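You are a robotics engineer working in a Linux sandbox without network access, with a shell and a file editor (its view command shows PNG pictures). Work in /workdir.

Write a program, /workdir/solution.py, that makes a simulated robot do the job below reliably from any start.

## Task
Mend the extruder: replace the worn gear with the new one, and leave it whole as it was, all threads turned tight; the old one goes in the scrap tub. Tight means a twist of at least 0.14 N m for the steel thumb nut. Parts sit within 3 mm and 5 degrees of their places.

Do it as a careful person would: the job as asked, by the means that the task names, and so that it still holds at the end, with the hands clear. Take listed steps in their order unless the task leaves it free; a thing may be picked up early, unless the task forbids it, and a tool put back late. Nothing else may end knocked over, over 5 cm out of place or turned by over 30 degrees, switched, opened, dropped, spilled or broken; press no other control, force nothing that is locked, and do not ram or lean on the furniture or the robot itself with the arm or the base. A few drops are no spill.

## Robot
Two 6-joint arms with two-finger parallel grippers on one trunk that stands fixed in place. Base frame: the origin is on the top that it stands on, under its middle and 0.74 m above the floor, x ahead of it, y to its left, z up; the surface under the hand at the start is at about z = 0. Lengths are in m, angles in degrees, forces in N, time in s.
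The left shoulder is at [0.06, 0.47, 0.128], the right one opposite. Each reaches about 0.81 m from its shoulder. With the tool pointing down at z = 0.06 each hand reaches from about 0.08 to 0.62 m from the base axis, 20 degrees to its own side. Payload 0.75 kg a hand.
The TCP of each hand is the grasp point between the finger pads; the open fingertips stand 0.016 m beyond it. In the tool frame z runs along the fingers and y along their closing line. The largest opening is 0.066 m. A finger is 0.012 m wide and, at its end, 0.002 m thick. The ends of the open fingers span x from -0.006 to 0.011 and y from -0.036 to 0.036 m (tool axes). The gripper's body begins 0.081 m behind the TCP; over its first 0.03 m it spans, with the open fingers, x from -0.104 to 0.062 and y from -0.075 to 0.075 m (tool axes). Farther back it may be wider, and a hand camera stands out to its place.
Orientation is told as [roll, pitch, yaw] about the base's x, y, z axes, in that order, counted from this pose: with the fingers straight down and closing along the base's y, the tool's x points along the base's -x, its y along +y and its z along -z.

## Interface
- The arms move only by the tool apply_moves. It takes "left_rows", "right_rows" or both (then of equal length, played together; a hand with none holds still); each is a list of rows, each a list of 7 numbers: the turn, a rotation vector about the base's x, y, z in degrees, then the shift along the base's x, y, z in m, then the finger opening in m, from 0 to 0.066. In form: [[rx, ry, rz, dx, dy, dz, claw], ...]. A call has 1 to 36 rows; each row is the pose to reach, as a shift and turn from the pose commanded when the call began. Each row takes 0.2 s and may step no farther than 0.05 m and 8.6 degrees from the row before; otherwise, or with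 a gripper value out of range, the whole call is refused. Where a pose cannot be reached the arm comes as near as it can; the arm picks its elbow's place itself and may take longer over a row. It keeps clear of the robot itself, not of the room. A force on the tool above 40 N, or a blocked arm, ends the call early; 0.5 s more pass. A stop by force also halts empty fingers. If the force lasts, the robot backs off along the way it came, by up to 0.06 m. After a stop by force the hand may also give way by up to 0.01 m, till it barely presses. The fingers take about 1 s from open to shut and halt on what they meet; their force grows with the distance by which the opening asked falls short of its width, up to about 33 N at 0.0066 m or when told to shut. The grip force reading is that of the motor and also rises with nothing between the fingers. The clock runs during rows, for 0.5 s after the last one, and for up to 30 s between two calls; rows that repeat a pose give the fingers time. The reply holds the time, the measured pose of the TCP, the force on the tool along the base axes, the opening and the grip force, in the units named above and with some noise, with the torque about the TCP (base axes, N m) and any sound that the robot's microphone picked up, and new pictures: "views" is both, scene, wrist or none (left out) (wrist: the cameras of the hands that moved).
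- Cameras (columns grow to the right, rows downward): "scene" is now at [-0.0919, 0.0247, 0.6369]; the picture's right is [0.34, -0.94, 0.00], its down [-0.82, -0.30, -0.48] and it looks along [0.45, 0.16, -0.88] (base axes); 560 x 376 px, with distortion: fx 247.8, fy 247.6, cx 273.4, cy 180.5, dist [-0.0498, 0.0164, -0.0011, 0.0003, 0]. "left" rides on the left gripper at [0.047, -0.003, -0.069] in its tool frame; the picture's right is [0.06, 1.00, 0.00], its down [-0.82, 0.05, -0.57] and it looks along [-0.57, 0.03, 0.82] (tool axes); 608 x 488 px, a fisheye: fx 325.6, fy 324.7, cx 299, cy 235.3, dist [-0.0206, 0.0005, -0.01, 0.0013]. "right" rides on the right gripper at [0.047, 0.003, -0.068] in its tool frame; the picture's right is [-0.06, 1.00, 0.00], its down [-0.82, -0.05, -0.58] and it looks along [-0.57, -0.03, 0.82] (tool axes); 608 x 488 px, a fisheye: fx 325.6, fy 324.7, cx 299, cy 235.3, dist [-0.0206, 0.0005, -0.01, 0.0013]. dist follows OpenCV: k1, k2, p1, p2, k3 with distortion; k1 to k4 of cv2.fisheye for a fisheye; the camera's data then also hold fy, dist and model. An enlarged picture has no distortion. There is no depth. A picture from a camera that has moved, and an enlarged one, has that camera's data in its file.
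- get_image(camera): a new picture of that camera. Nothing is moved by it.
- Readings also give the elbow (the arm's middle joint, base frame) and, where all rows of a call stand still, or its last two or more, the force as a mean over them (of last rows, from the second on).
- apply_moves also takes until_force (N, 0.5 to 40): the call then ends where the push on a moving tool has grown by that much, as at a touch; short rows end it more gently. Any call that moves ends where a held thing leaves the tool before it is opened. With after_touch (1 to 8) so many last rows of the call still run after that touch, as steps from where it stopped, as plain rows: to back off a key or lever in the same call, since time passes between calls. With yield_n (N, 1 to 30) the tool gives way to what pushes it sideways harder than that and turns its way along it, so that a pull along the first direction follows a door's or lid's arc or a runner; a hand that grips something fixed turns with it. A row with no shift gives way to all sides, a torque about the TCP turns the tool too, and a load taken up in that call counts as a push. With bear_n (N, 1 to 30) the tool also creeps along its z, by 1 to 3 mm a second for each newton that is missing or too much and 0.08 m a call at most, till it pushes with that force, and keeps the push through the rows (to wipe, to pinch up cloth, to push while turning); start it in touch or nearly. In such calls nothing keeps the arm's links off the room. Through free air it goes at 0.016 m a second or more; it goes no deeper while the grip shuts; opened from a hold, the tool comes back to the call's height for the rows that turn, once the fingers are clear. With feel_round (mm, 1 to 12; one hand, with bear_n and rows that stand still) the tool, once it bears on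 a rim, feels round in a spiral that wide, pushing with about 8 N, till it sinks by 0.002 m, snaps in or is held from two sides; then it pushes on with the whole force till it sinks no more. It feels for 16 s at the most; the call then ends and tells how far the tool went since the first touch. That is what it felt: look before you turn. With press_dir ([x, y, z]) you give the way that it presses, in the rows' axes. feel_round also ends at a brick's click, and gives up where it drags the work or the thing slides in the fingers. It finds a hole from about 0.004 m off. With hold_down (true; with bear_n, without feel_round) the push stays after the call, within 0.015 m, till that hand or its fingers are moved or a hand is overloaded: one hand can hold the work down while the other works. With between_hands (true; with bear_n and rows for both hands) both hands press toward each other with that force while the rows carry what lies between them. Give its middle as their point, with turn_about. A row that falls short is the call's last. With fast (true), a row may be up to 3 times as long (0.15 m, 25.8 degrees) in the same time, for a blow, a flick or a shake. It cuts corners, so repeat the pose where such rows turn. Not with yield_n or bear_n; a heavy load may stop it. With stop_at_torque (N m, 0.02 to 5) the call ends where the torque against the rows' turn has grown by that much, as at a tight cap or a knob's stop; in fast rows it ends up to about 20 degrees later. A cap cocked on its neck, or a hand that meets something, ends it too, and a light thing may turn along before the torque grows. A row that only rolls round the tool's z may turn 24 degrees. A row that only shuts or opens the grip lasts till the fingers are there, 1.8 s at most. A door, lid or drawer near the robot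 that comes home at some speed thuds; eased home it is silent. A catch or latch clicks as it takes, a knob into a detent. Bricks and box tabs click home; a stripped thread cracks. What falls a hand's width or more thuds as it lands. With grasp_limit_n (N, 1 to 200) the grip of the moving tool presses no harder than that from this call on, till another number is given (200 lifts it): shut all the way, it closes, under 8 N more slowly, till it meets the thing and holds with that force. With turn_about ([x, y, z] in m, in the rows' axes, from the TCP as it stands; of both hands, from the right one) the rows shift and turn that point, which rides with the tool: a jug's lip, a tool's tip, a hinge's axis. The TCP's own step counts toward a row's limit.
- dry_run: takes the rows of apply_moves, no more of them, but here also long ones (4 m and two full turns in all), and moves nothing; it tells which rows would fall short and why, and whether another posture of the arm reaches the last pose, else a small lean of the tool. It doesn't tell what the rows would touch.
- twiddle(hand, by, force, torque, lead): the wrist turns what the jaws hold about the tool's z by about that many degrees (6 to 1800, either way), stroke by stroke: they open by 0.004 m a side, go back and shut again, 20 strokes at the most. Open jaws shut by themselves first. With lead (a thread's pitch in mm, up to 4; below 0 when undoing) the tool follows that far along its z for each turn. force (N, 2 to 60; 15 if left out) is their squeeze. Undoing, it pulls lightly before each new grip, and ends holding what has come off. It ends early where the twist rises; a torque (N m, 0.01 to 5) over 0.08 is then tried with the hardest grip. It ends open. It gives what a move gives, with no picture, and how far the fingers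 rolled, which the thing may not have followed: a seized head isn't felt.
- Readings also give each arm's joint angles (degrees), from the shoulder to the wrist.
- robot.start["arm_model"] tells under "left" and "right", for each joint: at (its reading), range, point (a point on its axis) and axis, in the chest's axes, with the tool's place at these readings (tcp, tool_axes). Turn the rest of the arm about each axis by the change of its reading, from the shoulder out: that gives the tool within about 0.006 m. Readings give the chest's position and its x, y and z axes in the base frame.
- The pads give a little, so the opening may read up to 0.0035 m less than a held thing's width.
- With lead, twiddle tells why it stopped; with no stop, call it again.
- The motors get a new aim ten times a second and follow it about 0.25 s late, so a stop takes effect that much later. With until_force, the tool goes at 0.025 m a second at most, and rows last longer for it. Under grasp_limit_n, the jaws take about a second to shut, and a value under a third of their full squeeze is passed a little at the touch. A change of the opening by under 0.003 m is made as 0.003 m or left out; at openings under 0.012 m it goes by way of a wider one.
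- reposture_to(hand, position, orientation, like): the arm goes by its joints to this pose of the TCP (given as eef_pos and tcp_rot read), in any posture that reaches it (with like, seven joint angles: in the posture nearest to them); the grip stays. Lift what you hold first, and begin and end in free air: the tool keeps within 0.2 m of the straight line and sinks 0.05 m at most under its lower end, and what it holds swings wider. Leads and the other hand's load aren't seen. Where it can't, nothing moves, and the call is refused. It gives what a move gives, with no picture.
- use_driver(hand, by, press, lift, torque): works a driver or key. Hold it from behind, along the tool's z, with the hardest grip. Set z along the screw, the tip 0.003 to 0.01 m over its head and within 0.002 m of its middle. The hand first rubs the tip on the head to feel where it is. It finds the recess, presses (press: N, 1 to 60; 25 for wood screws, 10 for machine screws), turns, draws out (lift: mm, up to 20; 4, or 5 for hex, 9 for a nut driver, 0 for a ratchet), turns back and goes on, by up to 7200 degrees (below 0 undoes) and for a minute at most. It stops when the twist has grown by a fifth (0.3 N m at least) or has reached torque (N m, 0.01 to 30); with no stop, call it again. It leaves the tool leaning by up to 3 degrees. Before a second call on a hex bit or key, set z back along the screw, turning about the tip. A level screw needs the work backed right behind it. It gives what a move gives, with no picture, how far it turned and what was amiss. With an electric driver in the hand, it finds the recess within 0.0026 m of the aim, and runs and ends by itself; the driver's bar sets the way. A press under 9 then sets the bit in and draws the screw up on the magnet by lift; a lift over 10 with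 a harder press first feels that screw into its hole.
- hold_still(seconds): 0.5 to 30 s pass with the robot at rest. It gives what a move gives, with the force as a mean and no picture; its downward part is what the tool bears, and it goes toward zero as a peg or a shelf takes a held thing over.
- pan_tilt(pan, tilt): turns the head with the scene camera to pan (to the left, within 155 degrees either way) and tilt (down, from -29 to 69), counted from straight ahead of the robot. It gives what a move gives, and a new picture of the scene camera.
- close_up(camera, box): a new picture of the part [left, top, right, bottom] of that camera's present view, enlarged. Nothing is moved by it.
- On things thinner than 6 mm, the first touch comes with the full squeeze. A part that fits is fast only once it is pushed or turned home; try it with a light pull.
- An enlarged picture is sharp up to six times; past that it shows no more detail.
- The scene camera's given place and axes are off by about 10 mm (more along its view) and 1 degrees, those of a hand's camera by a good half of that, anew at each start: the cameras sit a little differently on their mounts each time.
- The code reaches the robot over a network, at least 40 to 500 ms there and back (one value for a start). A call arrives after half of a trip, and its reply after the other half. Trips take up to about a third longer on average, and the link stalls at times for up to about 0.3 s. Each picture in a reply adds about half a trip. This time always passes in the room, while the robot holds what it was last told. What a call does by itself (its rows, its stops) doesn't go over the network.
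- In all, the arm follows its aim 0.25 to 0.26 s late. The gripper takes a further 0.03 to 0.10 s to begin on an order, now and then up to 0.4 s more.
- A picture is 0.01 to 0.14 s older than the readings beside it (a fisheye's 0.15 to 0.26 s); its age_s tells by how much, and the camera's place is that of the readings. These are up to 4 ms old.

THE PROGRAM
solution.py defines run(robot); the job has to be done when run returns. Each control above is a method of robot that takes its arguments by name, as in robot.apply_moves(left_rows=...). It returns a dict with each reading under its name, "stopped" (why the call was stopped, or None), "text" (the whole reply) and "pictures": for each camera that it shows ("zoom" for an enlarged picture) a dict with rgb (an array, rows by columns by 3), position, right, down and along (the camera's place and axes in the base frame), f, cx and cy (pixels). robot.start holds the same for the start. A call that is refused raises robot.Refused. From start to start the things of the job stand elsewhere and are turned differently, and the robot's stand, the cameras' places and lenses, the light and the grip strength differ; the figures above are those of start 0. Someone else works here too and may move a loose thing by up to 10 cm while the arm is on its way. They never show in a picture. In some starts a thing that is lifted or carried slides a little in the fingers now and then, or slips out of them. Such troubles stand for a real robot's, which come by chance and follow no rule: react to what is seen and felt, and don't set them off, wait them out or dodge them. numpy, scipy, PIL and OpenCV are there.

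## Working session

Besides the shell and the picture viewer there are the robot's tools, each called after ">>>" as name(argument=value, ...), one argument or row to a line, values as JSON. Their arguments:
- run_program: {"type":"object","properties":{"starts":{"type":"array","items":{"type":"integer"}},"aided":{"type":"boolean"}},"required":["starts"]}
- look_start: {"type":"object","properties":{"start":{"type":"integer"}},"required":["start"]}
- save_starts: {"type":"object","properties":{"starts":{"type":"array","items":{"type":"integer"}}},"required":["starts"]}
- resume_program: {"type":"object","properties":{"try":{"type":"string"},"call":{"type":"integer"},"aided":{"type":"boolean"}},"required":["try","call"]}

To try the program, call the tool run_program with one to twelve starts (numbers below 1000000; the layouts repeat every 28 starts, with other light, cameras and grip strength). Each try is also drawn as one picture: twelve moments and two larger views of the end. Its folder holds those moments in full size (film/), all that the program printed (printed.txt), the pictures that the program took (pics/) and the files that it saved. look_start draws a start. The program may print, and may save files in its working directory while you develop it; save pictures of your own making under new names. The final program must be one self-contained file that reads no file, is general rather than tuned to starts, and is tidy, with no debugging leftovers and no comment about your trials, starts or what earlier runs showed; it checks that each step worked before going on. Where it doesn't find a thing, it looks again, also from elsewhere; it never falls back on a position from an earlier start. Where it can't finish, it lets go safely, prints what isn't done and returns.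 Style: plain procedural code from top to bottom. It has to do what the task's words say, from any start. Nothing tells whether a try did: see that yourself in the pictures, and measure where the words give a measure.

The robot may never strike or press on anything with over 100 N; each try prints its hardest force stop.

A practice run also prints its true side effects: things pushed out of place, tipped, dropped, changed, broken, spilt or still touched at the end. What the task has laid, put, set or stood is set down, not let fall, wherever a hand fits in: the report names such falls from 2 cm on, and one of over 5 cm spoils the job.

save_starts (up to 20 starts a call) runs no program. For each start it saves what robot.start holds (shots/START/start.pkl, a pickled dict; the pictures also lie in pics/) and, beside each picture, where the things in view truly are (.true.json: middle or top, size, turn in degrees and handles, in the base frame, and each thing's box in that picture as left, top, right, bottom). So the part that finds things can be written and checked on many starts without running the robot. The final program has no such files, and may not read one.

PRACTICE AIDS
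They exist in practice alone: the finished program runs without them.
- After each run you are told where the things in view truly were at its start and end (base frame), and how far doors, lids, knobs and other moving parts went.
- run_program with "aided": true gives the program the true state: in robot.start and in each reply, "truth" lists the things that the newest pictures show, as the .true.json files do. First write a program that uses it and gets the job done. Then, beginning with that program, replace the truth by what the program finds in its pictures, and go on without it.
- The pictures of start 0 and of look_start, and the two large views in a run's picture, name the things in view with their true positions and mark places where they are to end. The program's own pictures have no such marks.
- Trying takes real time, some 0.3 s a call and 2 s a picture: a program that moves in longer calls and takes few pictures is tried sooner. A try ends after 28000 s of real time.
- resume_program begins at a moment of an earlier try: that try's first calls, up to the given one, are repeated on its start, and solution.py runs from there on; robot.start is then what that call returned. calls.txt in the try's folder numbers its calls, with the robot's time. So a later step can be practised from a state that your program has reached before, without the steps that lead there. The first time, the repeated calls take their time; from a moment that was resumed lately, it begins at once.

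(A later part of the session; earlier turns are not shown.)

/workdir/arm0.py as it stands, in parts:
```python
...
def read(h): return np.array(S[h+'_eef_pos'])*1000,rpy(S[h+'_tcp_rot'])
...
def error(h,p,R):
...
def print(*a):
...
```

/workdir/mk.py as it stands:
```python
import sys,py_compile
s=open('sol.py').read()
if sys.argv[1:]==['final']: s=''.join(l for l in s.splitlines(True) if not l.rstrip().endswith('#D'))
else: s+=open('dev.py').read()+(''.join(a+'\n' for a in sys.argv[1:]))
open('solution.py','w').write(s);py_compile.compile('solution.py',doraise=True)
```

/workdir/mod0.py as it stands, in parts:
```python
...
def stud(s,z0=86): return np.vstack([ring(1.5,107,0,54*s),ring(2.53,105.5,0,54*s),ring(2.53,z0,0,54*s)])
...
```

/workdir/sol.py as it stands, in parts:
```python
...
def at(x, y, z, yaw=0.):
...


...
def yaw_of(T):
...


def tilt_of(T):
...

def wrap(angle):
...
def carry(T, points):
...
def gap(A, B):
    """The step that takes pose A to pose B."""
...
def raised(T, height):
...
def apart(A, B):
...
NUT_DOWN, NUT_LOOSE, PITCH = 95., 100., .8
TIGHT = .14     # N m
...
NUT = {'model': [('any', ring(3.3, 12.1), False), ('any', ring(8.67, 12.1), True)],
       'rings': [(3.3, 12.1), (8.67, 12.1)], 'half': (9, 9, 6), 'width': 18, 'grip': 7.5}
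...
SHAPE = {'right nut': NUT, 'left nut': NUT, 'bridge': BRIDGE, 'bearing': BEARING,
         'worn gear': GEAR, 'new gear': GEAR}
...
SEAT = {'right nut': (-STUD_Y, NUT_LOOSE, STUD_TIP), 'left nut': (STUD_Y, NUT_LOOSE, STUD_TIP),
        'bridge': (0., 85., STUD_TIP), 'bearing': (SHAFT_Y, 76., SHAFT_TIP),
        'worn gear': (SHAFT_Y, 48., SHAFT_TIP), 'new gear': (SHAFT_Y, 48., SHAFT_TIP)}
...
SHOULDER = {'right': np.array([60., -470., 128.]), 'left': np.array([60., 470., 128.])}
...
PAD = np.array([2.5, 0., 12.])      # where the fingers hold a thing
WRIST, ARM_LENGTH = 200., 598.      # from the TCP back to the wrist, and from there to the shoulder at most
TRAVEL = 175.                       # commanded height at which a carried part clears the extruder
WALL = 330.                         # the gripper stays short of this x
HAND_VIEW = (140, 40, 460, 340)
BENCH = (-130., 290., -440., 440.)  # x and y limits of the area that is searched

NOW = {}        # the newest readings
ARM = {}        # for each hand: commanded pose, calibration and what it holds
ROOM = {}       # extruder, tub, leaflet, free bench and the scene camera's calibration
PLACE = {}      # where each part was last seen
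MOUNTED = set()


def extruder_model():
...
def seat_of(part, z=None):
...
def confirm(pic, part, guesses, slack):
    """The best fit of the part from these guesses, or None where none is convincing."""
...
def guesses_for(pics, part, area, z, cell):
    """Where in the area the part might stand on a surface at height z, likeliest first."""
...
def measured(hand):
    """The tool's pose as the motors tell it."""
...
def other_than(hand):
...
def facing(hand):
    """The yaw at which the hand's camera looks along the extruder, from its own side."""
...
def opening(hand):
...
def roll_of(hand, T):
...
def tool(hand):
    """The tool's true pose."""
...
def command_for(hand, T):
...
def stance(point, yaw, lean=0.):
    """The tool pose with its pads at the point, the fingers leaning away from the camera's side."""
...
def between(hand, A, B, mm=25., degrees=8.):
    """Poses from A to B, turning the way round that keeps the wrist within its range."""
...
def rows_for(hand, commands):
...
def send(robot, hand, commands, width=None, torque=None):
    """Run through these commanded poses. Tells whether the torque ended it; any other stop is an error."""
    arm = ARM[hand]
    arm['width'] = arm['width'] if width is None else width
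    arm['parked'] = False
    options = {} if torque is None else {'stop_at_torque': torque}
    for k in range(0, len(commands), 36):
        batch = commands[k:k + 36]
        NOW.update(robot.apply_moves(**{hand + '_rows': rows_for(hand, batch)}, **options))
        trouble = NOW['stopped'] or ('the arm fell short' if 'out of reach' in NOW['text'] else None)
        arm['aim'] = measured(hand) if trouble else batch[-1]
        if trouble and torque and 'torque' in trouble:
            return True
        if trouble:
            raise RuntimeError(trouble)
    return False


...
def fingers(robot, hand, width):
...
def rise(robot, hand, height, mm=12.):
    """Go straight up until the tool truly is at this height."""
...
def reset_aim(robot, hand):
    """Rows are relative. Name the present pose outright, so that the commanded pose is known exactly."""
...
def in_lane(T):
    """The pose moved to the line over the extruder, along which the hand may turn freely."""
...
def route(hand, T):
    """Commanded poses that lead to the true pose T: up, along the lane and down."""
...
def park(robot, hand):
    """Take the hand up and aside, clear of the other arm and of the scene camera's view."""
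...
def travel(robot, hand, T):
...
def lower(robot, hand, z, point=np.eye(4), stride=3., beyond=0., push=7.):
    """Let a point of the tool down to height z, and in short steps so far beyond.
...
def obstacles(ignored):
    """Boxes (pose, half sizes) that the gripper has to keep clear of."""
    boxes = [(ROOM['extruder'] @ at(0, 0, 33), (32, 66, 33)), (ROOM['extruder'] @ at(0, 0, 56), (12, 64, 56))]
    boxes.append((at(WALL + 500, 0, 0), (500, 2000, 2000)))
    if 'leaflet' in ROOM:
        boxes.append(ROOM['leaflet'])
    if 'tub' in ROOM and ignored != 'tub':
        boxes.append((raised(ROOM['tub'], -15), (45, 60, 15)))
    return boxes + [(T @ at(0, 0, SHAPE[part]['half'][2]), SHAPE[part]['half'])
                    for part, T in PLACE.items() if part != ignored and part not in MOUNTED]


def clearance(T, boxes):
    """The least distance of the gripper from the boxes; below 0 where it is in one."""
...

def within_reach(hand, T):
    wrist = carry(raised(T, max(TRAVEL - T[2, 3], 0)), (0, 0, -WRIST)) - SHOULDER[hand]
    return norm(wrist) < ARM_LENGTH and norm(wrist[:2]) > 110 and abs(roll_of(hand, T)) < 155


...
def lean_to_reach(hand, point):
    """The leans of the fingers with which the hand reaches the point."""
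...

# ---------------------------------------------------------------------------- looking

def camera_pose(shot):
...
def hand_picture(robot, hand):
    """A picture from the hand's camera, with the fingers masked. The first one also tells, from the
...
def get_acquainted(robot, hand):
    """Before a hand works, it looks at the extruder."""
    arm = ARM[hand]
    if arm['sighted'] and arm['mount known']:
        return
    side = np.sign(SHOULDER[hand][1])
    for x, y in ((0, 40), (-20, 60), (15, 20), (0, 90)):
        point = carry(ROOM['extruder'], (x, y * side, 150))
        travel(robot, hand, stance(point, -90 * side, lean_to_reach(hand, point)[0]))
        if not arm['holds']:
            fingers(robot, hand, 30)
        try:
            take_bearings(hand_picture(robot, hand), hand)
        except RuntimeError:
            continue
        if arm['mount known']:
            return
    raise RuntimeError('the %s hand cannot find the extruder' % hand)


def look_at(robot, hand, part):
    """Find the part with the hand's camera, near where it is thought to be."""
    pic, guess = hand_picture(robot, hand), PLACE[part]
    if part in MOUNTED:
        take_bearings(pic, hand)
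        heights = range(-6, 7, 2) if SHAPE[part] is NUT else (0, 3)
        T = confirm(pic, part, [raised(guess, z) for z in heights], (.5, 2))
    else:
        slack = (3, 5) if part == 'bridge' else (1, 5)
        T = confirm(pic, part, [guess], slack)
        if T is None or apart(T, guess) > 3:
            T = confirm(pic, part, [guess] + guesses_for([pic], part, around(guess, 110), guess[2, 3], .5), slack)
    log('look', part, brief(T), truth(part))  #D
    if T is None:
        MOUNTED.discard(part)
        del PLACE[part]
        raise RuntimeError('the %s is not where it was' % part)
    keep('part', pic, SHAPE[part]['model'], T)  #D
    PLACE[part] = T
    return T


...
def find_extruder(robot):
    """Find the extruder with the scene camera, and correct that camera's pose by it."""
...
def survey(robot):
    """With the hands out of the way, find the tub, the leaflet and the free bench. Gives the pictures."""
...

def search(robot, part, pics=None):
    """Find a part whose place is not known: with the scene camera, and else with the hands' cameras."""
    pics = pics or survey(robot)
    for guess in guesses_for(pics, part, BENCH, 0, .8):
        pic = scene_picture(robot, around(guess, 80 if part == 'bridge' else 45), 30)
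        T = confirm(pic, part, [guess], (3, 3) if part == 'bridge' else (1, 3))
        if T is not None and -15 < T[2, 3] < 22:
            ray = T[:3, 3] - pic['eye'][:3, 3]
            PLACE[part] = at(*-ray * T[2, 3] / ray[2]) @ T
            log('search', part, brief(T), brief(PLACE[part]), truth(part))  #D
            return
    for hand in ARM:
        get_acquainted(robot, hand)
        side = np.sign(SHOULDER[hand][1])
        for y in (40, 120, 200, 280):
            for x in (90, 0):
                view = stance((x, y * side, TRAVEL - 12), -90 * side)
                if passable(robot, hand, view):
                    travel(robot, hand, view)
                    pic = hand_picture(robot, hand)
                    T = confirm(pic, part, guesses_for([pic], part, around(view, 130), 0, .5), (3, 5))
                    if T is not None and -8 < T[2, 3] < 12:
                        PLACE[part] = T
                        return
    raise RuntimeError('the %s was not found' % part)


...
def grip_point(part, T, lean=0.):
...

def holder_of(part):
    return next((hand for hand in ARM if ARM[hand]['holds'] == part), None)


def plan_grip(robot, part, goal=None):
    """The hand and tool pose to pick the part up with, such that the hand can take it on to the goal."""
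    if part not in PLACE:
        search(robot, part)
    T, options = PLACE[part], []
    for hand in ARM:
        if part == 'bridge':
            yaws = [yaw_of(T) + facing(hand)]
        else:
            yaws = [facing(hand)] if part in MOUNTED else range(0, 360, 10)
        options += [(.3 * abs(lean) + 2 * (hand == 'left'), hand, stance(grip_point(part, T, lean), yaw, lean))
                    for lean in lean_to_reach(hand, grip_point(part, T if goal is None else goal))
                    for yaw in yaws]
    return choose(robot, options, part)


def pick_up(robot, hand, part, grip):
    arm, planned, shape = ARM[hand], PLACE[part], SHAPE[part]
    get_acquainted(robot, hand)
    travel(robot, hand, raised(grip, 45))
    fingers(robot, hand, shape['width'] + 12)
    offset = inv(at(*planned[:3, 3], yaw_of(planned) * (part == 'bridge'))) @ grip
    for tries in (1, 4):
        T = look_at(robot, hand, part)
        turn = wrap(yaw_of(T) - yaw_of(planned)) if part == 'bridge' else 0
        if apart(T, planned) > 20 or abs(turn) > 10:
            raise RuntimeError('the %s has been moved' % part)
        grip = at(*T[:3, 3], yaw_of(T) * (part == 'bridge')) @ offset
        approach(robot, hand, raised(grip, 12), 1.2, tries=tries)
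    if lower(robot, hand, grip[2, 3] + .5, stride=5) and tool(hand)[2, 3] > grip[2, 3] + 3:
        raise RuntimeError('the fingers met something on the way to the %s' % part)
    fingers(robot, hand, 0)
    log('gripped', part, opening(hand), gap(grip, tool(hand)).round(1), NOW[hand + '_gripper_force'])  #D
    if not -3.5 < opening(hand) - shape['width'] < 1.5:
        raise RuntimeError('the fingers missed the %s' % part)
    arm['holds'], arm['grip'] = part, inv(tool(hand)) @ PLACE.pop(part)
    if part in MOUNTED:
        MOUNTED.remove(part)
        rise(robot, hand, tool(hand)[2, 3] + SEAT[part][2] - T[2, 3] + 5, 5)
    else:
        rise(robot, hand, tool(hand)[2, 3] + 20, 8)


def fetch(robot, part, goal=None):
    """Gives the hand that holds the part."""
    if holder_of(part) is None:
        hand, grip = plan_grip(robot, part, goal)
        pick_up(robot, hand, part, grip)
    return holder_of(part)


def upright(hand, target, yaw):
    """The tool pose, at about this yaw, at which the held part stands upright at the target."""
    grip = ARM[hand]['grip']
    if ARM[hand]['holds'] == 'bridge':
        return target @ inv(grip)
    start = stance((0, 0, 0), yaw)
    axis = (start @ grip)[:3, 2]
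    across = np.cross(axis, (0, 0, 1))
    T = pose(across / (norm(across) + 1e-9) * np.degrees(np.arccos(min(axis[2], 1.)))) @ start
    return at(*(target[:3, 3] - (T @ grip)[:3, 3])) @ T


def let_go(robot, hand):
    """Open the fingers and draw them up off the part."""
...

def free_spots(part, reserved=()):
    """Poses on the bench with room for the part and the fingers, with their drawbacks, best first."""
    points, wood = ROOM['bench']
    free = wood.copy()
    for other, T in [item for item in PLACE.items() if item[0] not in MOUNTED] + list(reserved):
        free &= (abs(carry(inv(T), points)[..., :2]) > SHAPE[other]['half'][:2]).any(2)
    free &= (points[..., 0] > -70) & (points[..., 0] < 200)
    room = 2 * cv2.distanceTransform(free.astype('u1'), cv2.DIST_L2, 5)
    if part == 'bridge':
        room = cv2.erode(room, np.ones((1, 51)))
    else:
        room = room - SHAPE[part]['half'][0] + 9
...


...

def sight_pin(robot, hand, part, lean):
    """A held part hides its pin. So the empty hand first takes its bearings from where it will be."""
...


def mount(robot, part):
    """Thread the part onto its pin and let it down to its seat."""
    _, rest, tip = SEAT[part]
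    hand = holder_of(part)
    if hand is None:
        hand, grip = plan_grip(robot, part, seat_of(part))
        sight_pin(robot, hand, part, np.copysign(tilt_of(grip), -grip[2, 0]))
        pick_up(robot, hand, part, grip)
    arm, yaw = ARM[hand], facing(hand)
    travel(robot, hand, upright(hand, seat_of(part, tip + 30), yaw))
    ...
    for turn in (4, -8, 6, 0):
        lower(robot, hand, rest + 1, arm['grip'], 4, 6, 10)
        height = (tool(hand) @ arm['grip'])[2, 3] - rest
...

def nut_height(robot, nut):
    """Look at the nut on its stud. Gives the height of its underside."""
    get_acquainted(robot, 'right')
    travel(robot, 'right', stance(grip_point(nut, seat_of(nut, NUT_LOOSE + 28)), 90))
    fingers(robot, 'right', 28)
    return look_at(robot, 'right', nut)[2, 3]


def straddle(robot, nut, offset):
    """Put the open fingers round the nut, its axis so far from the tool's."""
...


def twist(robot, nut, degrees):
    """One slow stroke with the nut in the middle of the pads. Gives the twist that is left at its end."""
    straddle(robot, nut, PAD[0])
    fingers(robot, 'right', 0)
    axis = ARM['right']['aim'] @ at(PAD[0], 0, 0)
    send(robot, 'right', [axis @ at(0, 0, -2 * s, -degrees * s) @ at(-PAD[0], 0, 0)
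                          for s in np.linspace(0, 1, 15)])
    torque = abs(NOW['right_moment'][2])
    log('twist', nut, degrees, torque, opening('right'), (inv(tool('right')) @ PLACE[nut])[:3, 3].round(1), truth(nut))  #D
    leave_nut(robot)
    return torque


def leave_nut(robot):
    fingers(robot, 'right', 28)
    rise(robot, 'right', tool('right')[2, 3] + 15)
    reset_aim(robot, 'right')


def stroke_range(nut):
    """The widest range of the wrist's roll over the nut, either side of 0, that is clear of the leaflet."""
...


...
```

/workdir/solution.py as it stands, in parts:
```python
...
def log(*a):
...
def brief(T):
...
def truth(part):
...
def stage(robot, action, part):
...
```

```bash
cd /workdir && ls runs/028_start35 | grep -v '^k0\|^s0' ; ls runs/028_start35/film | head -20; cat runs/028_start35/printed.txt | tail -30; grep -E "STAGE|look |twist|stroke|TROUBLE" runs/028_start39/log.txt | cut -c1-170 | sed -n 60,110p
```

```text
calls.txt
film
film.png
log.txt
pics
printed.txt
solution.py
00_0s.png
01_38s.png
02_100s.png
03_144s.png
04_208s.png
05_289s.png
06_446s.png
07_614s.png
08_755s.png
09_885s.png
10_1093s.png
11_1213s.png
The gear is replaced and both nuts are tight.
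418 672 look right nut (92.1 -178.3 100.5 y-19.1 t0.2) T(-26 -141 6 y149.0 t0) (95 -174 106 y73.0 t0)
421 675 look right nut (92.2 -178.4 100.6 y-19.1 t0.2) T(-26 -141 6 y149.0 t0) (95 -174 106 y73.0 t0)
427 688   stroke [ 0.7 -1.7  0.6] 16.7 0.11 False T(-26 -141 6 y149.0 t0) (95 -174 105 y131.0 t0)
429 697   stroke [ 0.  -0.4  0.8] 16.7 0.09 False T(-26 -141 6 y149.0 t0) (95 -174 104 y-163.0 t0)
431 707   stroke [-0.5  0.   1.1] 16.5 -0.04 False T(-26 -141 6 y149.0 t0) (95 -174 104 y-102.0 t0)
433 716   stroke [-0.7  0.2  0.9] 16.9 -0.02 False T(-26 -141 6 y149.0 t0) (95 -174 103 y-40.0 t0)
435 724   stroke [-0.5  0.5  0.7] 16.7 0.02 False T(-26 -141 6 y149.0 t0) (95 -174 102 y21.0 t0)
437 732   stroke [-0.3 -0.4  0.3] 16.7 -0.04 False T(-26 -141 6 y149.0 t0) (95 -174 102 y83.0 t0)
439 740   stroke [-0.4 -0.4  0.5] 16.7 0.07 False T(-26 -141 6 y149.0 t0) (95 -174 101 y152.0 t0)
441 747   stroke [-0.8 -2.4  0.7] 16.7 -0.1 True T(-26 -141 6 y149.0 t0) (95 -174 101 y47.0 t0)
447 752 look right nut (92.2 -178.5 96.1 y-19.1 t0.3) T(-26 -141 6 y149.0 t0) (95 -174 101 y47.0 t0)
454 766   stroke [-2.7 -9.1  0.7] 10.6 -0.03 True T(-26 -141 6 y149.0 t0) (95 -174 101 y49.0 t0)
460 771 look right nut (92.2 -178.6 96.2 y-19.1 t0.5) T(-26 -141 6 y149.0 t0) (95 -174 101 y49.0 t0)
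466 785 TROUBLE screw_down right nut stopped in row 12 (right hand): the held thing left the tool; the commanded pose is now the measured one T(-26 -141 6 y149.0 t0) (95 
470 790 ==== STAGE screw_down right nut real 563
473 796 look right nut (92.2 -178.6 96.2 y-19.1 t0.5) T(-26 -141 6 y149.0 t0) (95 -174 101 y45.0 t0)
479 809 TROUBLE screw_down right nut stopped in row 12 (right hand): the held thing left the tool; the commanded pose is now the measured one T(-26 -141 6 y149.0 t0) (95 
483 814 ==== STAGE screw_down right nut real 576
486 820 look right nut (92.2 -178.6 96.1 y-19.1 t0.5) T(-26 -141 6 y149.0 t0) (95 -174 101 y43.0 t0)
492 832   stroke [-0.5 -7.4  1.3] 14.3 -0.04 True T(-26 -141 6 y149.0 t0) (95 -174 101 y40.0 t0)
498 838 look right nut (92.2 -178.6 96.1 y-19.1 t0.5) T(-26 -141 6 y149.0 t0) (95 -174 101 y40.0 t0)
504 852 TROUBLE screw_down right nut stopped in row 13 (right hand): the held thing left the tool; the commanded pose is now the measured one T(-26 -141 6 y149.0 t0) (95 
508 857 ==== STAGE screw_down right nut real 601
511 863 look right nut (92.2 -178.6 96.2 y-19.1 t0.5) T(-26 -141 6 y149.0 t0) (95 -174 101 y38.0 t0)
518 876   stroke [ 0.3 -5.6  0.8] 15.4 -0.11 True T(-26 -141 6 y149.0 t0) (95 -174 101 y38.0 t0)
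524 882 look right nut (92.2 -178.5 96.0 y-19.1 t0.5) T(-26 -141 6 y149.0 t0) (95 -174 101 y38.0 t0)
530 894   stroke [ 0.1 -6.3  1.5] 15.0 -0.03 True T(-26 -141 6 y149.0 t0) (95 -174 101 y39.0 t0)
536 899 look right nut (92.2 -178.5 96.1 y-19.1 t0.5) T(-26 -141 6 y149.0 t0) (95 -174 101 y39.0 t0)
543 913   stroke [ 0.  -5.5  0.8] 15.6 -0.05 True T(-26 -141 6 y149.0 t0) (95 -174 101 y39.0 t0)
549 918 look right nut (92.2 -178.7 96.4 y-19.1 t0.7) T(-26 -141 6 y149.0 t0) (95 -174 101 y39.0 t0)
556 934 TROUBLE screw_down right nut stopped in row 13 (right hand): the held thing left the tool; the commanded pose is now the measured one T(-26 -141 6 y149.0 t0) (95 
560 939 ==== STAGE screw_down right nut real 646
563 944 look right nut (92.2 -178.6 96.3 y-19.1 t0.7) T(-26 -141 6 y149.0 t0) (95 -174 101 y37.0 t0)
570 959   stroke [-0.1 -6.   0.8] 15.4 -0.06 True T(-26 -141 6 y149.0 t0) (95 -174 101 y37.0 t0)
576 965 look right nut (92.2 -178.6 96.2 y-19.0 t0.6) T(-26 -141 6 y149.0 t0) (95 -174 101 y37.0 t0)
582 977   stroke [ 0.5 -5.3  2.1] 15.6 -0.04 True T(-26 -141 6 y149.0 t0) (95 -174 101 y37.0 t0)
588 982 look right nut (92.2 -178.7 96.3 y-19.0 t0.7) T(-26 -141 6 y149.0 t0) (95 -174 101 y37.0 t0)
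594 996   stroke [ -6.3 -10.2   1.6] 0.0 -0.07 True T(-26 -141 6 y149.0 t0) (95 -174 101 y36.0 t0)
601 1004 look right nut (92.2 -178.7 96.3 y-19.0 t0.7) T(-26 -141 6 y149.0 t0) (95 -174 101 y36.0 t0)
607 1017   stroke [ 0.2 -5.9  2.1] 15.0 -0.03 True T(-26 -141 6 y149.0 t0) (95 -174 101 y35.0 t0)
610 1020 TROUBLE screw_down right nut the right nut does not run down T(-26 -141 6 y149.0 t0) (95 -174 101 y35.0 t0)
614 1024 ==== STAGE screw_down right nut real 694
617 1026 look right nut (92.2 -178.6 96.1 y-19.0 t0.6) T(-26 -141 6 y149.0 t0) (95 -174 101 y35.0 t0)
624 1042   stroke [ 0.5 -3.2  0.8] 16.299999999999997 -0.13 True T(-26 -141 6 y149.0 t0) (95 -174 101 y35.0 t0)
631 1049 look right nut (92.2 -178.6 96.2 y-19.0 t0.6) T(-26 -141 6 y149.0 t0) (95 -174 101 y35.0 t0)
639 1068   stroke [-0.1 -5.   1. ] 16.0 -0.21 True T(-26 -141 6 y149.0 t0) (95 -174 101 y34.0 t0)
645 1073 look right nut (92.2 -178.6 96.2 y-19.0 t0.6) T(-26 -141 6 y149.0 t0) (95 -174 101 y35.0 t0)
652 1087   stroke [ 0.  -5.4  0.9] 16.0 -0.21 True T(-26 -141 6 y149.0 t0) (95 -174 101 y34.0 t0)
658 1092 look right nut (92.2 -178.6 96.2 y-19.0 t0.6) T(-26 -141 6 y149.0 t0) (95 -174 101 y34.0 t0)
665 1106   stroke [-2.6 -8.6  1.2] 11.2 -0.01 True T(-26 -141 6 y149.0 t0) (95 -174 101 y35.0 t0)
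668 1109 TROUBLE screw_down right nut the right nut does not run down T(-26 -141 6 y149.0 t0) (95 -174 101 y35.0 t0)
```

```bash
cd /workdir && grep -E "STAGE|look |twist|stroke|TROUBLE" runs/028_start32/log.txt | cut -c1-170 | sed -n '1,45p;75,140p'
```

```text
10 14 ==== STAGE unscrew right nut real 13
16 27 look right nut (102.0 -69.9 95.2 y0.5 t0.0) T(95 34 101 y-90.0 t0) (95 -74 101 y-90.0 t0)
23 39 twist right nut 70 0.06 16.299999999999997 [ 2.7 -0.2 19.1] T(95 34 101 y-90.0 t0) (95 -74 101 y-21.0 t0)
32 56   stroke [-2.1 -2.1  1.2] 16.299999999999997 -0.02 False T(95 34 101 y-90.0 t0) (95 -74 102 y-83.0 t0)
34 64   stroke [-1.6 -1.3  0.3] 16.7 -0.04 False T(95 34 101 y-90.0 t0) (95 -74 102 y-146.0 t0)
36 72   stroke [-1.2 -0.4 -0.1] 16.299999999999997 -0.03 False T(95 34 101 y-90.0 t0) (95 -74 103 y153.0 t0)
38 80   stroke [-0.7  0.6 -1.1] 16.7 -0.03 False T(95 34 101 y-90.0 t0) (95 -74 104 y69.0 t0)
40 88   stroke [-1.  -0.7 -1. ] 16.7 -0.07 False T(95 34 101 y-90.0 t0) (95 -74 104 y4.0 t0)
42 96   stroke [-1.2 -0.8 -1.3] 16.7 -0.06 False T(95 34 101 y-90.0 t0) (95 -74 105 y-88.0 t0)
44 104   stroke [-0.5  0.3 -0.2] 16.7 -0.06 False T(95 34 101 y-90.0 t0) (95 -74 105 y-177.0 t0)
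46 112   stroke [-0.3  0.4 -0.5] 16.7 -0.05 False T(95 34 101 y-90.0 t0) (95 -74 106 y69.0 t2)
48 120   stroke [-0.5 -0.  -0.6] 16.7 0.05 False T(95 34 101 y-90.0 t0) (95 -74 106 y-87.0 t1)
55 130 look right nut (102.3 -70.1 99.9 y0.5 t0.0) T(95 34 101 y-90.0 t0) (95 -74 106 y-88.0 t0)
55 130 ==== STAGE lay_aside right nut real 82
59 133 look right nut (102.3 -70.0 99.8 y0.5 t0.1) T(95 34 101 y-90.0 t0) (95 -74 106 y-88.0 t0)
61 136 look right nut (102.3 -70.0 99.8 y0.5 t0.2) T(95 34 101 y-90.0 t0) (95 -74 106 y-88.0 t0)
82 165 look right nut (-26.2 -144.5 1.5 y0.1 t0.4) T(95 34 101 y-90.0 t0) (-29 -150 6 y-88.0 t0)
82 165 ==== STAGE unscrew left nut real 109
86 173 look left nut (101.1 38.0 94.9 y0.5 t0.1) T(95 34 101 y-90.0 t0) (-29 -150 6 y-88.0 t0)
94 188 twist left nut 70 0.01 16.299999999999997 [ 3.7 -0.  18.8] T(95 34 101 y-21.0 t0) (-29 -150 6 y-88.0 t0)
103 205   stroke [-1.  -1.   0.4] 16.7 0.0 False T(95 34 102 y-84.0 t0) (-29 -150 6 y-88.0 t0)
105 213   stroke [-1.2 -1.5 -0.4] 16.7 -0.05 False T(95 34 102 y-146.0 t0) (-29 -150 6 y-88.0 t0)
107 221   stroke [-0.4  0.1 -0.3] 16.299999999999997 -0.03 False T(95 34 103 y154.0 t0) (-29 -150 6 y-88.0 t0)
109 229   stroke [-1. -1. -1.] 16.7 -0.03 False T(95 34 104 y94.0 t0) (-29 -150 6 y-88.0 t0)
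111 237   stroke [-0.5  0.1 -0.5] 16.7 0.0 False T(95 34 104 y23.0 t0) (-29 -150 6 y-88.0 t0)
113 245   stroke [ 0.   0.3 -0.9] 16.7 0.01 False T(95 34 105 y-42.0 t0) (-29 -150 6 y-88.0 t0)
115 253   stroke [-0.5  0.4 -1.5] 16.7 -0.04 False T(95 34 105 y-112.0 t0) (-29 -150 6 y-88.0 t0)
117 261   stroke [-1.2 -1.  -1.7] 16.7 -0.01 False T(95 34 106 y-177.0 t2) (-29 -150 6 y-88.0 t0)
119 268 TROUBLE unscrew left nut stopped in row 10 (right hand): the held thing left the tool; the commanded pose is now the measured one T(95 34 106 y-124.0 t12) (-29 -1
123 273 ==== STAGE unscrew left nut real 182
126 277 look left nut (101.1 38.0 99.9 y0.5 t0.3) T(95 34 106 y169.0 t0) (-29 -150 6 y-88.0 t0)
136 296 TROUBLE unscrew left nut stopped in row 14 (right hand): the held thing left the tool; the commanded pose is now the measured one T(95 34 106 y148.0 t0) (-29 -150
140 301 ==== STAGE unscrew left nut real 199
143 307 look left nut (101.1 37.8 100.1 y0.5 t0.4) T(95 34 106 y152.0 t0) (-29 -150 6 y-88.0 t0)
150 322   stroke [-0.7 -0.9  1.4] 16.7 0.0 False T(95 34 106 y92.0 t2) (-29 -150 6 y-88.0 t0)
152 330   stroke [-0.3 -0.7  1.7] 16.7 0.03 False T(95 34 106 y30.0 t1) (-29 -150 6 y-88.0 t0)
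159 342 look left nut (101.2 37.4 100.2 y0.5 t0.4) T(95 34 106 y30.0 t0) (-29 -150 6 y-88.0 t0)
159 342 ==== STAGE lay_aside left nut real 226
163 344 look left nut (101.2 37.7 100.0 y0.5 t0.6) T(95 34 106 y30.0 t0) (-29 -150 6 y-88.0 t0)
165 347 look left nut (101.1 37.4 100.1 y0.5 t0.5) T(95 34 106 y30.0 t0) (-29 -150 6 y-88.0 t0)
191 384 look left nut (46.7 -248.5 -2.9 y0.4 t0.3) T(41 -254 6 y31.0 t0) (-29 -150 6 y-88.0 t0)
191 384 ==== STAGE lay_aside bridge real 263
196 392 look bridge (101.5 -16.0 85.3 y0.5 t0.2) T(95 -20 90 y-90.0 t0)
198 396 look bridge (101.5 -15.9 85.2 y0.5 t0.1) T(95 -20 90 y-90.0 t0)
221 426 look bridge (23.0 -144.4 -0.3 y-0.3 t0.4) T(19 -150 5 y-91.0 t0)
480 831   stroke [-1.1 -0.1  0.4] 16.7 -0.02 False T(41 -254 6 y31.0 t0) (95 -74 102 y-144.0 t0)
482 839   stroke [-1.3  0.2  0.6] 16.7 -0.03 False T(41 -254 6 y31.0 t0) (95 -74 102 y-81.0 t0)
484 847   stroke [-1.3  0.4  0.5] 16.7 -0.03 False T(41 -254 6 y31.0 t0) (95 -74 101 y9.0 t0)
486 855   stroke [-2.3 -1.4  0.9] 16.7 -0.13 True T(41 -254 6 y31.0 t0) (95 -74 101 y-127.0 t0)
493 864 look right nut (101.6 -70.4 94.9 y-10.5 t0.1) T(41 -254 6 y31.0 t0) (95 -74 101 y-127.0 t0)
500 878 twist right nut -70 0.06 16.7 [ 4.9 -0.4 18.5] T(41 -254 6 y31.0 t0) (95 -74 101 y-128.0 t0)
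511 897 twist right nut -70 0.09 16.7 [ 4.  -0.3 16.8] T(41 -254 6 y31.0 t0) (95 -74 101 y-129.0 t0)
520 913 twist right nut -70 0.09 16.7 [ 2.3 -0.3 19.4] T(41 -254 6 y31.0 t0) (95 -74 101 y-129.0 t0)
530 930 twist right nut -70 0.06 16.7 [ 2.  -0.4 18.5] T(41 -254 6 y31.0 t0) (95 -74 101 y-130.0 t0)
540 946 twist right nut -70 0.08 16.7 [ 0.9 -0.5 18. ] T(41 -254 6 y31.0 t0) (95 -74 101 y-131.0 t0)
549 962 twist right nut -70 0.11 16.7 [ 2.8 -0.3 19.2] T(41 -254 6 y31.0 t0) (95 -74 101 y-132.0 t0)
559 978 twist right nut -70 0.1 16.7 [ 3.  -0.4 17.8] T(41 -254 6 y31.0 t0) (95 -74 101 y-132.0 t0)
568 994 twist right nut -70 0.06 16.7 [ 2.2 -0.4 19.5] T(41 -254 6 y31.0 t0) (95 -74 101 y-133.0 t0)
578 1010 twist right nut -70 0.09 16.7 [ 2.7 -0.4 18.5] T(41 -254 6 y31.0 t0) (95 -74 101 y-134.0 t0)
589 1030 twist right nut -70 0.18 16.7 [ 4.7 -0.2 17.7] T(41 -254 6 y31.0 t0) (95 -74 101 y-135.0 t0)
598 1046 twist right nut -70 0.15 16.7 [ 2.7 -0.3 19.8] T(41 -254 6 y31.0 t0) (95 -74 101 y-135.0 t0)
607 1062 twist right nut -70 0.1 16.7 [ 3.5 -0.4 18.9] T(41 -254 6 y31.0 t0) (95 -74 101 y-136.0 t0)
616 1078 twist right nut -70 0.15 16.7 [ 3.1 -0.5 18.8] T(41 -254 6 y31.0 t0) (95 -74 101 y-137.0 t0)
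625 1093 twist right nut -70 0.21 16.7 [ 2.6 -0.4 19.1] T(41 -254 6 y31.0 t0) (95 -74 101 y-137.0 t0)
628 1097 ==== STAGE screw_down left nut real 733
638 1114 look left nut (46.2 -248.6 -3.5 y0.3 t0.1) T(41 -254 6 y31.0 t0) (95 -74 101 y-137.0 t0)
640 1117 look left nut (44.7 -248.3 -3.9 y0.3 t0.1) T(41 -254 6 y31.0 t0) (95 -74 101 y-137.0 t0)
669 1162 look left nut (100.2 38.3 99.3 y0.2 t0.2) T(95 34 106 y33.0 t0) (95 -74 101 y-137.0 t0)
672 1164 look left nut (100.3 38.2 99.7 y0.2 t0.4) T(95 34 106 y33.0 t0) (95 -74 101 y-137.0 t0)
681 1184   stroke [-0.3 -0.8 -0.6] 16.7 0.03 False T(95 34 105 y94.0 t0) (95 -74 101 y-137.0 t0)
683 1193   stroke [-0.9  0.2  0.2] 16.7 0.02 False T(95 34 104 y155.0 t0) (95 -74 101 y-137.0 t0)
685 1200   stroke [-1.1  0.6  0.8] 16.7 0.03 False T(95 34 104 y-142.0 t0) (95 -74 101 y-137.0 t0)
687 1208   stroke [-1.3  0.9  0. ] 16.7 0.08 False T(95 34 103 y-76.0 t0) (95 -74 101 y-137.0 t0)
689 1217   stroke [-0.9  0.  -1.8] 16.7 0.04 False T(95 34 102 y-6.0 t0) (95 -74 101 y-137.0 t0)
691 1225   stroke [-0.5 -0.6 -1.3] 16.299999999999997 0.02 False T(95 34 102 y74.0 t0) (95 -74 101 y-137.0 t0)
693 1234   stroke [-0.7 -0.4  0.3] 16.7 0.0 False T(95 34 101 y-164.0 t0) (95 -74 101 y-137.0 t0)
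695 1242   stroke [-6.7  4.9  1.6] 14.1 0.04 True T(95 34 101 y4.0 t0) (95 -74 101 y-137.0 t0)
702 1253 look left nut (100.3 37.8 95.2 y0.2 t0.8) T(95 34 101 y4.0 t0) (95 -74 101 y-137.0 t0)
710 1268 twist left nut -70 0.1 16.7 [ 3.7 -0.8 16.5] T(95 34 101 y3.0 t0) (95 -74 101 y-137.0 t0)
720 1286 twist left nut -70 0.12 16.7 [ 1.7 -0.7 17.8] T(95 34 101 y2.0 t0) (95 -74 101 y-137.0 t0)
731 1308 twist left nut -70 0.11 16.7 [ 4.6 -0.7 19.2] T(95 34 101 y1.0 t0) (95 -74 101 y-137.0 t0)
741 1327 twist left nut -70 0.12 16.7 [ 3.5 -0.5 18.5] T(95 34 101 y1.0 t0) (95 -74 101 y-137.0 t0)
752 1347 twist left nut -70 0.13 16.7 [ 2.6 -0.6 17.8] T(95 34 101 y0.0 t0) (95 -74 101 y-137.0 t0)
763 1366 twist left nut -70 0.14 16.7 [ 3.5 -0.6 18.1] T(95 34 101 y-1.0 t0) (95 -74 101 y-137.0 t0)
773 1385 twist left nut -70 0.16 16.7 [ 4.9 -0.7 17.8] T(95 34 101 y-2.0 t0) (95 -74 101 y-137.0 t0)
784 1404 twist left nut -70 0.18 16.7 [ 1.5 -0.5 19. ] T(95 34 101 y-3.0 t0) (95 -74 101 y-137.0 t0)
794 1424 twist left nut -70 0.18 16.7 [ 2.9 -0.4 17.9] T(95 34 101 y-3.0 t0) (95 -74 101 y-137.0 t0)
```

```bash
cd /workdir && cp sol.py sol_028.py && python3 - <<'EOF'
s=open('sol.py').read()
def rep(a,b,n=1):
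    global s
    assert s.count(a)==n,(s.count(a),a)
    s=s.replace(a,b)
def cut(a,b,new):
    global s
    i=s.index(a); j=s.index(b,i) if b else len(s)
    s=s[:i]+new+s[j:]

rep('''BENCH = (-130., 290., -440., 440.)  # x and y limits of the area that is searched
''','''BENCH = (-130., 290., -440., 440.)  # x and y limits of the area that is searched
HANDY = np.array([5., -215.])       # the middle of the right hand's best working area
LEANS = (0, 6, -6, 12, -12, 17, -17, 22, -22, 30, -30, 40, -40)
''')
rep('''MOUNTED = set()
''','''MOUNTED = set()
TWISTS = {}     # for each nut, the twist at the end of each tightening stroke
''')
rep('''    """Run through these commanded poses. Tells whether the torque ended it; any other stop is an error."""''',
    '''    """Run through these commanded poses. A stop is an error, but for a turn that is to go up to
    a torque: that tells whether the torque was met or the fingers slipped off."""''')
rep('''        if trouble and torque and 'torque' in trouble:''','''        if trouble and torque and ('torque' in trouble or 'left the tool' in trouble):''')
rep('''    boxes = [(ROOM['extruder'] @ at(0, 0, 33), (32, 66, 33)), (ROOM['extruder'] @ at(0, 0, 56), (12, 64, 56))]
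    boxes.append((at(WALL + 500, 0, 0), (500, 2000, 2000)))
''','''    boxes = [(ROOM['extruder'] @ at(0, 0, 33), (32, 66, 33)), (ROOM['extruder'] @ at(0, 0, 56), (12, 64, 56)),
             (at(WALL + 500, 0, 0), (500, 2000, 2000)), (at(0, 0, -500), (2000, 2000, 505))]
''')
cut('def within_reach','# ---------------------------------------------------------------------------- looking','''def within_reach(hand, T, spare=0.):
    wrist = carry(raised(T, max(TRAVEL - T[2, 3], 0)), (0, 0, -WRIST)) - SHOULDER[hand]
    return norm(wrist) < ARM_LENGTH - spare and norm(wrist[:2]) > 110 and abs(roll_of(hand, T)) < 155


def passable(robot, hand, T, spare=8.):
    """Asks the robot whether the arm gets to T, and so far to each side of it."""
    tour = [at(x * spare, y * spare, -3) @ command_for(hand, T) for x, y in ((1, 0), (0, 1), (-1, 0), (0, -1))]
    path = [ARM[hand]['aim']]
    for command in route(hand, raised(T, 40)) + tour:
        path += between(hand, path[-1], command, 150, 40)
    return 'short' not in robot.dry_run(**{hand + '_rows': rows_for(hand, path[1:])})['text']


def choose(robot, options, ignored=None):
    """Of the options (drawback, hand, tool pose), the hand and pose with most room that can be reached.
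    Poses like those that led to a mishap come later."""
    boxes = obstacles(ignored)
    ranked = []
    for drawback, hand, T in options:
        if within_reach(hand, T):
            above = raised(T, max(TRAVEL - 20 - T[2, 3], 0))
            way = between(hand, raised(in_lane(T), -20), above, 40) + between(hand, above, T, 60)
            room = min(clearance(step, boxes) for step in way)
            drawback += 6 * sum(norm(gap(T, failed)) < 18 for failed in ROOM['mishaps'])
            if room > -10:
                ranked.append((drawback + .02 * abs(roll_of(hand, T)) - min(room, 15), hand, T))
    ranked.sort(key=lambda option: option[0])
    for spare, count in ((8, 200), (2, 600)):
        for _, hand, T in ranked[:count]:
            park(robot, other_than(hand))
            if passable(robot, hand, T, spare):
                log('choose', hand, brief(T), 'roll', round(roll_of(hand, T)), 'cost', round(_, 1), spare)  #D
                ROOM['choice'] = T
                return hand, T
    raise RuntimeError('no hand gets there')


def leans_for(hand, point):
    """The leans of the fingers with which the hand works at the point with ease."""
    x, y, _ = point - SHOULDER[hand]
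    poses = [(lean, stance(point, np.degrees(np.arctan2(y, x)), lean)) for lean in LEANS if abs(lean) <= 30]
    return [lean for lean, T in poses if within_reach(hand, T, 20)]


''')
rep("lean_to_reach(hand, point)[0]","leans_for(hand, point)[0]")
rep('''    if T is None:
        MOUNTED.discard(part)
        del PLACE[part]
''','''    if T is None:
        del PLACE[part]
''')
cut('def search(robot','    for guess in guesses_for(pics, part, BENCH','''def view_pin(robot, part):
    """Hold the right hand over the part's pin, with the fingers open."""
    get_acquainted(robot, 'right')
    travel(robot, 'right', stance(grip_point(part, seat_of(part, SEAT[part][2] + 21)), 90))
    fingers(robot, 'right', SHAPE[part]['width'] + 10)


def search(robot, part):
    """Find a part whose place is not known: on its pin if it was there last, else with the scene
    camera, and else with the hands' cameras."""
    if part in MOUNTED:
        view_pin(robot, part)
        guesses = [seat_of(part, z) for z in np.arange(SEAT[part][1] - 6, SEAT[part][2], 3)]
        T = confirm(hand_picture(robot, 'right'), part, guesses, (2, 2))
        if T is not None and apart(T, seat_of(part)) < 5:
            PLACE[part] = T
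            return
        MOUNTED.remove(part)
    pics = survey(robot)
''')
cut('def holder_of','def pick_up','''def plan_grip(robot, part, goal=None):
    """The hand and tool pose to pick the part up with, such that the hand can take it on to the goal."""
    T, options = PLACE[part], []
    for hand in ARM:
        if part == 'bridge':
            yaws = [yaw_of(T) + facing(hand)]
        else:
            yaws = [facing(hand)] if part in MOUNTED else range(0, 360, 10)
        options += [(.3 * abs(lean) + 2 * (hand == 'left'), hand, stance(grip_point(part, T, lean), yaw, lean))
                    for lean in (LEANS if goal is None else leans_for(hand, grip_point(part, goal)))
                    for yaw in yaws]
    return choose(robot, options, part)


''')
cut('def fetch','def upright','')
cut('def free_spots','def sight_pin','''def free_spots(part, near, reserved=()):
    """Poses on the bench with room for the part and the fingers, with their drawbacks, best first."""
    points, wood = ROOM['bench']
    free = wood.copy()
    for other, T in [item for item in PLACE.items() if item[0] not in MOUNTED] + list(reserved):
        free &= (abs(carry(inv(T), points)[..., :2]) > SHAPE[other]['half'][:2]).any(2)
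    free &= (points[..., 0] > -70) & (points[..., 0] < 200)
    room = 2 * cv2.distanceTransform(free.astype('u1'), cv2.DIST_L2, 5)
    if part == 'bridge':
        room = cv2.erode(room, np.ones((1, 51)))
    else:
        room = room - SHAPE[part]['half'][0] + 9
    drawback = (.1 * norm(points[..., :2] - near, axis=2) - np.minimum(room, 34)
                + .3 * np.maximum(140 - norm(points[..., :2], axis=2), 0))
    cells = np.argwhere((room > 22)[::5, ::5]) * 5
    return sorted(((drawback[i, j], at(*points[i, j])) for i, j in cells), key=lambda spot: spot[0])


def put_down(robot, hand, targets, ignored=None):
    """Set the held part down at the best of the targets (drawback, pose)."""
    arm = ARM[hand]
    part = arm['holds']
    yaws = (0,) if part == 'bridge' else range(0, 360, 30)
    options = [(drawback, hand, upright(hand, target, yaw)) for drawback, target in targets for yaw in yaws]
    _, T = choose(robot, [option for option in options if within_reach(hand, option[2], 10)][:400], ignored)
    floor = (T @ arm['grip'])[2, 3]
    travel(robot, hand, raised(T, 40))
    lower(robot, hand, floor + 1, arm['grip'], 6, 12)
    height = (tool(hand) @ arm['grip'])[2, 3] - floor
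    log('put', part, round(height, 1), truth(part))  #D
    if height > 7:
        ROOM.pop('bench')
        raise RuntimeError('something is in the way of the %s' % part)
    let_go(robot, hand)
    look_at(robot, hand, part)


def lay_aside(robot, hand):
    """Set what the hand holds on the bench, where it is easy to take on from."""
    part = ARM[hand]['holds']
    if 'bench' not in ROOM:
        survey(robot)
    reserved = []
    for other in sorted(MOUNTED & {'bridge', 'bearing'}, reverse=True):
        reserved += [(other, T) for _, T in free_spots(other, HANDY, reserved)[:1]]
    near = (ROOM['extruder'] + ROOM['tub'])[:2, 3] / 2 if part == 'worn gear' and 'tub' in ROOM else HANDY
    put_down(robot, hand, free_spots(part, near, reserved))


def move_aside(robot, part):
    hand, grip = plan_grip(robot, part)
    pick_up(robot, hand, part, grip)
    lay_aside(robot, hand)


def plan_transfer(robot, part, goal):
    """A grip that takes the part to the goal. Where there is none, the part is first moved to a better place."""
    try:
        return plan_grip(robot, part, goal)
    except RuntimeError:
        move_aside(robot, part)
        return plan_grip(robot, part, goal)


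def in_tub(part):
    return (abs(carry(inv(ROOM['tub']), PLACE[part][:3, 3])[:2]) < (22, 37)).all()


def scrap(robot, part):
    survey(robot)
    if 'tub' not in ROOM:
        raise RuntimeError('the scrap tub was not found')
    if not in_tub(part):
        floor = raised(ROOM['tub'], -26)
        hand, grip = plan_transfer(robot, part, floor)
        pick_up(robot, hand, part, grip)
        put_down(robot, hand, [(abs(y) / 3, floor @ at(0, y, 0)) for y in (0, -15, 15)], 'tub')
        survey(robot)
    if not in_tub(part):
        raise RuntimeError('the %s is not in the tub' % part)


''')
rep('''    hand = holder_of(part)
    if hand is None:
        hand, grip = plan_grip(robot, part, seat_of(part))
        sight_pin(robot, hand, part, np.copysign(tilt_of(grip), -grip[2, 0]))
        pick_up(robot, hand, part, grip)
''','''    hand, grip = plan_transfer(robot, part, seat_of(part))
    sight_pin(robot, hand, part, np.copysign(tilt_of(grip), -grip[2, 0]))
    pick_up(robot, hand, part, grip)
''')
rep("lower(robot, hand, rest + 1, arm['grip'], 4, 6, 10)","lower(robot, hand, rest + 1, arm['grip'], 4, 2, 10)")
cut('def nut_height','def straddle','''def nut_height(robot, nut):
    """Look at the nut on its stud. Gives the height of its underside."""
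    view_pin(robot, nut)
    return look_at(robot, 'right', nut)[2, 3]


''')
cut('def twist','def leave_nut','''def twist(robot, nut, degrees):
    """One slow stroke with the nut in the middle of the pads. Gives the twist that is left at its end."""
    straddle(robot, nut, PAD[0])
    fingers(robot, 'right', 0)
    m0 = NOW['right_moment'][2]  #D
    axis = ARM['right']['aim'] @ at(PAD[0], 0, 0)
    send(robot, 'right', [axis @ at(0, 0, -2 * s, -degrees * s) @ at(-PAD[0], 0, 0)
                          for s in np.linspace(0, 1, 15)])
    torque = abs(NOW['right_moment'][2])
    d = (NOW['right_moment'][2], gap(measured('right'), ARM['right']['aim'])[2].round(1), opening('right'), (inv(tool('right')) @ PLACE[nut])[:3, 3].round(1))  #D
    fingers(robot, 'right', 28)  #D
    log('twist', nut, degrees, torque, m0, NOW['right_moment'][2], gap(measured('right'), ARM['right']['aim'])[2].round(1), *d, truth(nut))  #D
    leave_nut(robot)
    return torque


''')
cut('def stroke_range',None,'''def stroke_range(robot, nut):
    """The widest range of the wrist's roll over the nut, either side of 0, that is clear of the
    leaflet and of the robot itself."""
    centre = stance(grip_point(nut, seat_of(nut, NUT_DOWN)), 90) @ at(PAD[0], 0, 0)
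    boxes = [ROOM['leaflet']] if 'leaflet' in ROOM else []
    ends = []
    for way in (-1, 1):
        angle = 30
        for wider in range(45, 151, 15):
            T = centre @ at(0, 0, 0, -way * wider)
            if clearance(T, boxes) < 10 or not passable(robot, 'right', T):
                break
            angle = wider
        ends.append(way * angle)
    log('range', ends)  #D
    return ends


def spin(robot, nut, turns, torque):
    """Turn the nut stroke by stroke, counterclockwise for turns above 0, or until the torque is met."""
    arm = ARM['right']
    way = int(np.sign(turns))
    start, end = stroke_range(robot, nut)[::way]
    height, left = PLACE[nut][2, 3], 360 * abs(turns)
    straddle(robot, nut, 0)
    hub = raised(arm['aim'], 4)
    while left > 20:
        stroke = min(abs(end - start), left)
        goal = carry(seat_of(nut, height), (0, 0, NUT['grip'] + PAD[2]))
        hub = at(*np.clip(.6 * (goal - tool('right')[:3, 3]), -3, 3)) @ hub
        now = wrap(yaw_of(arm['aim']) - yaw_of(hub))
        back, forth = ([hub @ at(0, 0, 0, -angle) for angle in np.linspace(a, b, int(abs(b - a) / 22) + 2)]
                       for a, b in ((now, start), (start, start + way * stroke)))
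        send(robot, 'right', [arm['aim']] + back, 27)
        if tool('right')[2, 3] < NUT_DOWN + 16.5:
            raise RuntimeError('the fingers have sunk onto the bridge')
        ended = send(robot, 'right', forth, 0, torque)
        log('  stroke', (tool('right')[:3, 3] - goal).round(1), opening('right'), NOW['right_moment'][2], ended, truth(nut))  #D
        height = np.clip(height + PITCH * way * stroke / 360, NUT_DOWN, NUT_LOOSE)
        left = 0 if ended else left - stroke
    PLACE[nut] = seat_of(nut, height)
    leave_nut(robot)


def unscrew(robot, nut):
    """Turn the nut until it has left the thread and only rests on the stud."""
    height = nut_height(robot, nut)
    for _ in range(4):
        if height < NUT_DOWN + 2:
            twist(robot, nut, 70)
        spin(robot, nut, max(NUT_LOOSE - height, 0) / PITCH + .6, .3)
        height = nut_height(robot, nut)
        if height > NUT_LOOSE - 1:
            return
    raise RuntimeError('the %s does not come loose' % nut)


def screw_on(robot, nut):
    """Put the nut on its stud and run it down to the bridge."""
    if nut not in MOUNTED:
        mount(robot, nut)
    for _ in range(4):
        height = nut_height(robot, nut)
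        if height < NUT_DOWN + 1.7:
            return
        spin(robot, nut, -(height - NUT_DOWN) / PITCH - 1.5, .12)
    raise RuntimeError('the %s does not run down' % nut)


def tighten(robot, nut):
    """Twist the nut until the fingers slip on it, again and again. The reading is rough, so the
    nut counts as tight only when several strokes have ended at the full twist."""
    twists = TWISTS.setdefault(nut, [])
    nut_height(robot, nut)
    while len(twists) < 26:
        twists.append(twist(robot, nut, -60 - 10 * (len(twists) % 4)))
        firm = np.flatnonzero(np.array(twists) >= TIGHT)
        if len(firm) >= 3 and len(twists) - firm[0] >= 6:
            return
    raise RuntimeError('the %s does not get tight' % nut)


# ---------------------------------------------------------------------------- the job

def look_over(robot, _):
    """Find the extruder, with its parts in their places, and the new gear."""
    for hand in ARM:
        park(robot, hand)
    MOUNTED.update(set(SHAPE) - {'new gear'})
    find_extruder(robot)
    for part in MOUNTED:
        PLACE[part] = seat_of(part, NUT_DOWN if SHAPE[part] is NUT else None)
    search(robot, 'new gear')


def take_off(robot, part):
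    if part in MOUNTED:
        if SHAPE[part] is NUT:
            unscrew(robot, part)
        move_aside(robot, part)


def recover(robot):
    """After a mishap: note what has left the fingers, lift the hands, and set down what they still hold."""
    for hand, arm in ARM.items():
        if arm['parked']:
            continue
        fingers(robot, hand, arm['width'])
        part = arm['holds']
        if part and opening(hand) < SHAPE[part]['width'] - 4:
            arm['holds'] = None
            if apart(tool(hand), seat_of(part)) < 20:
                MOUNTED.add(part)
        if not arm['holds']:
            fingers(robot, hand, max(opening(hand), 30))
        rise(robot, hand, TRAVEL - 20, 8)
        reset_aim(robot, hand)
    for hand, arm in ARM.items():
        if arm['holds']:
            lay_aside(robot, hand)


def withdraw(robot, _):
    recover(robot)
    for hand in ARM:
        park(robot, hand)


def persist(robot, action, thing):
    """Do one step of the job, and begin it anew after a mishap. Tells whether it was done."""
    stage(robot, action, thing)  #D
    for attempt in range(8):
        try:
            if attempt:
                recover(robot)
            if thing in SHAPE and thing not in PLACE:
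                search(robot, thing)
            action(robot, thing)
            return True
        except (RuntimeError, robot.Refused) as trouble:
            log('TROUBLE', action.__name__, thing, trouble, truth(thing))  #D
            reason = str(trouble)
            if 'choice' in ROOM:
                ROOM['mishaps'].append(ROOM.pop('choice'))
    print('Gave up: %s.' % reason)
    return False


STEPS = [(look_over, 'bench'),
         (take_off, 'right nut'), (take_off, 'left nut'), (take_off, 'bridge'), (take_off, 'bearing'),
         (scrap, 'worn gear'), (mount, 'new gear'), (mount, 'bearing'), (mount, 'bridge'),
         (screw_on, 'right nut'), (screw_on, 'left nut'), (tighten, 'right nut'), (tighten, 'left nut')]


def run(robot):
    for store in (NOW, ARM, ROOM, PLACE, MOUNTED, TWISTS):
        store.clear()
    NOW.update(robot.start)
    ROOM['mishaps'] = []
    for hand in SHOULDER:
        ARM[hand] = {'aim': measured(hand), 'width': min(opening(hand), 66.), 'error': np.zeros(6),
                     'mount': inv(measured(hand)) @ camera_pose(robot.start['pictures'][hand]),
                     'mount known': False, 'sighted': False, 'parked': False, 'holds': None}
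    undone = []
    for action, thing in STEPS:
        blocked = any(failed is not tighten for failed, _ in undone)
        if blocked or not persist(robot, action, thing):
            undone.append((action, thing))
    persist(robot, withdraw, 'hands')
    for action, thing in undone:
        print('Not done: %s the %s.' % (action.__name__.replace('_', ' '), thing))
    if not undone:
        print('The gear is replaced and both nuts are tight.')
''')
open('sol.py','w').write(s)
EOF
grep -n "holder_of\|fetch(\|lean_to_reach\|'changed'" sol.py; python3 mk.py && python3 -m pyflakes solution.py 2>/dev/null | head
```

```text
(no output)
```

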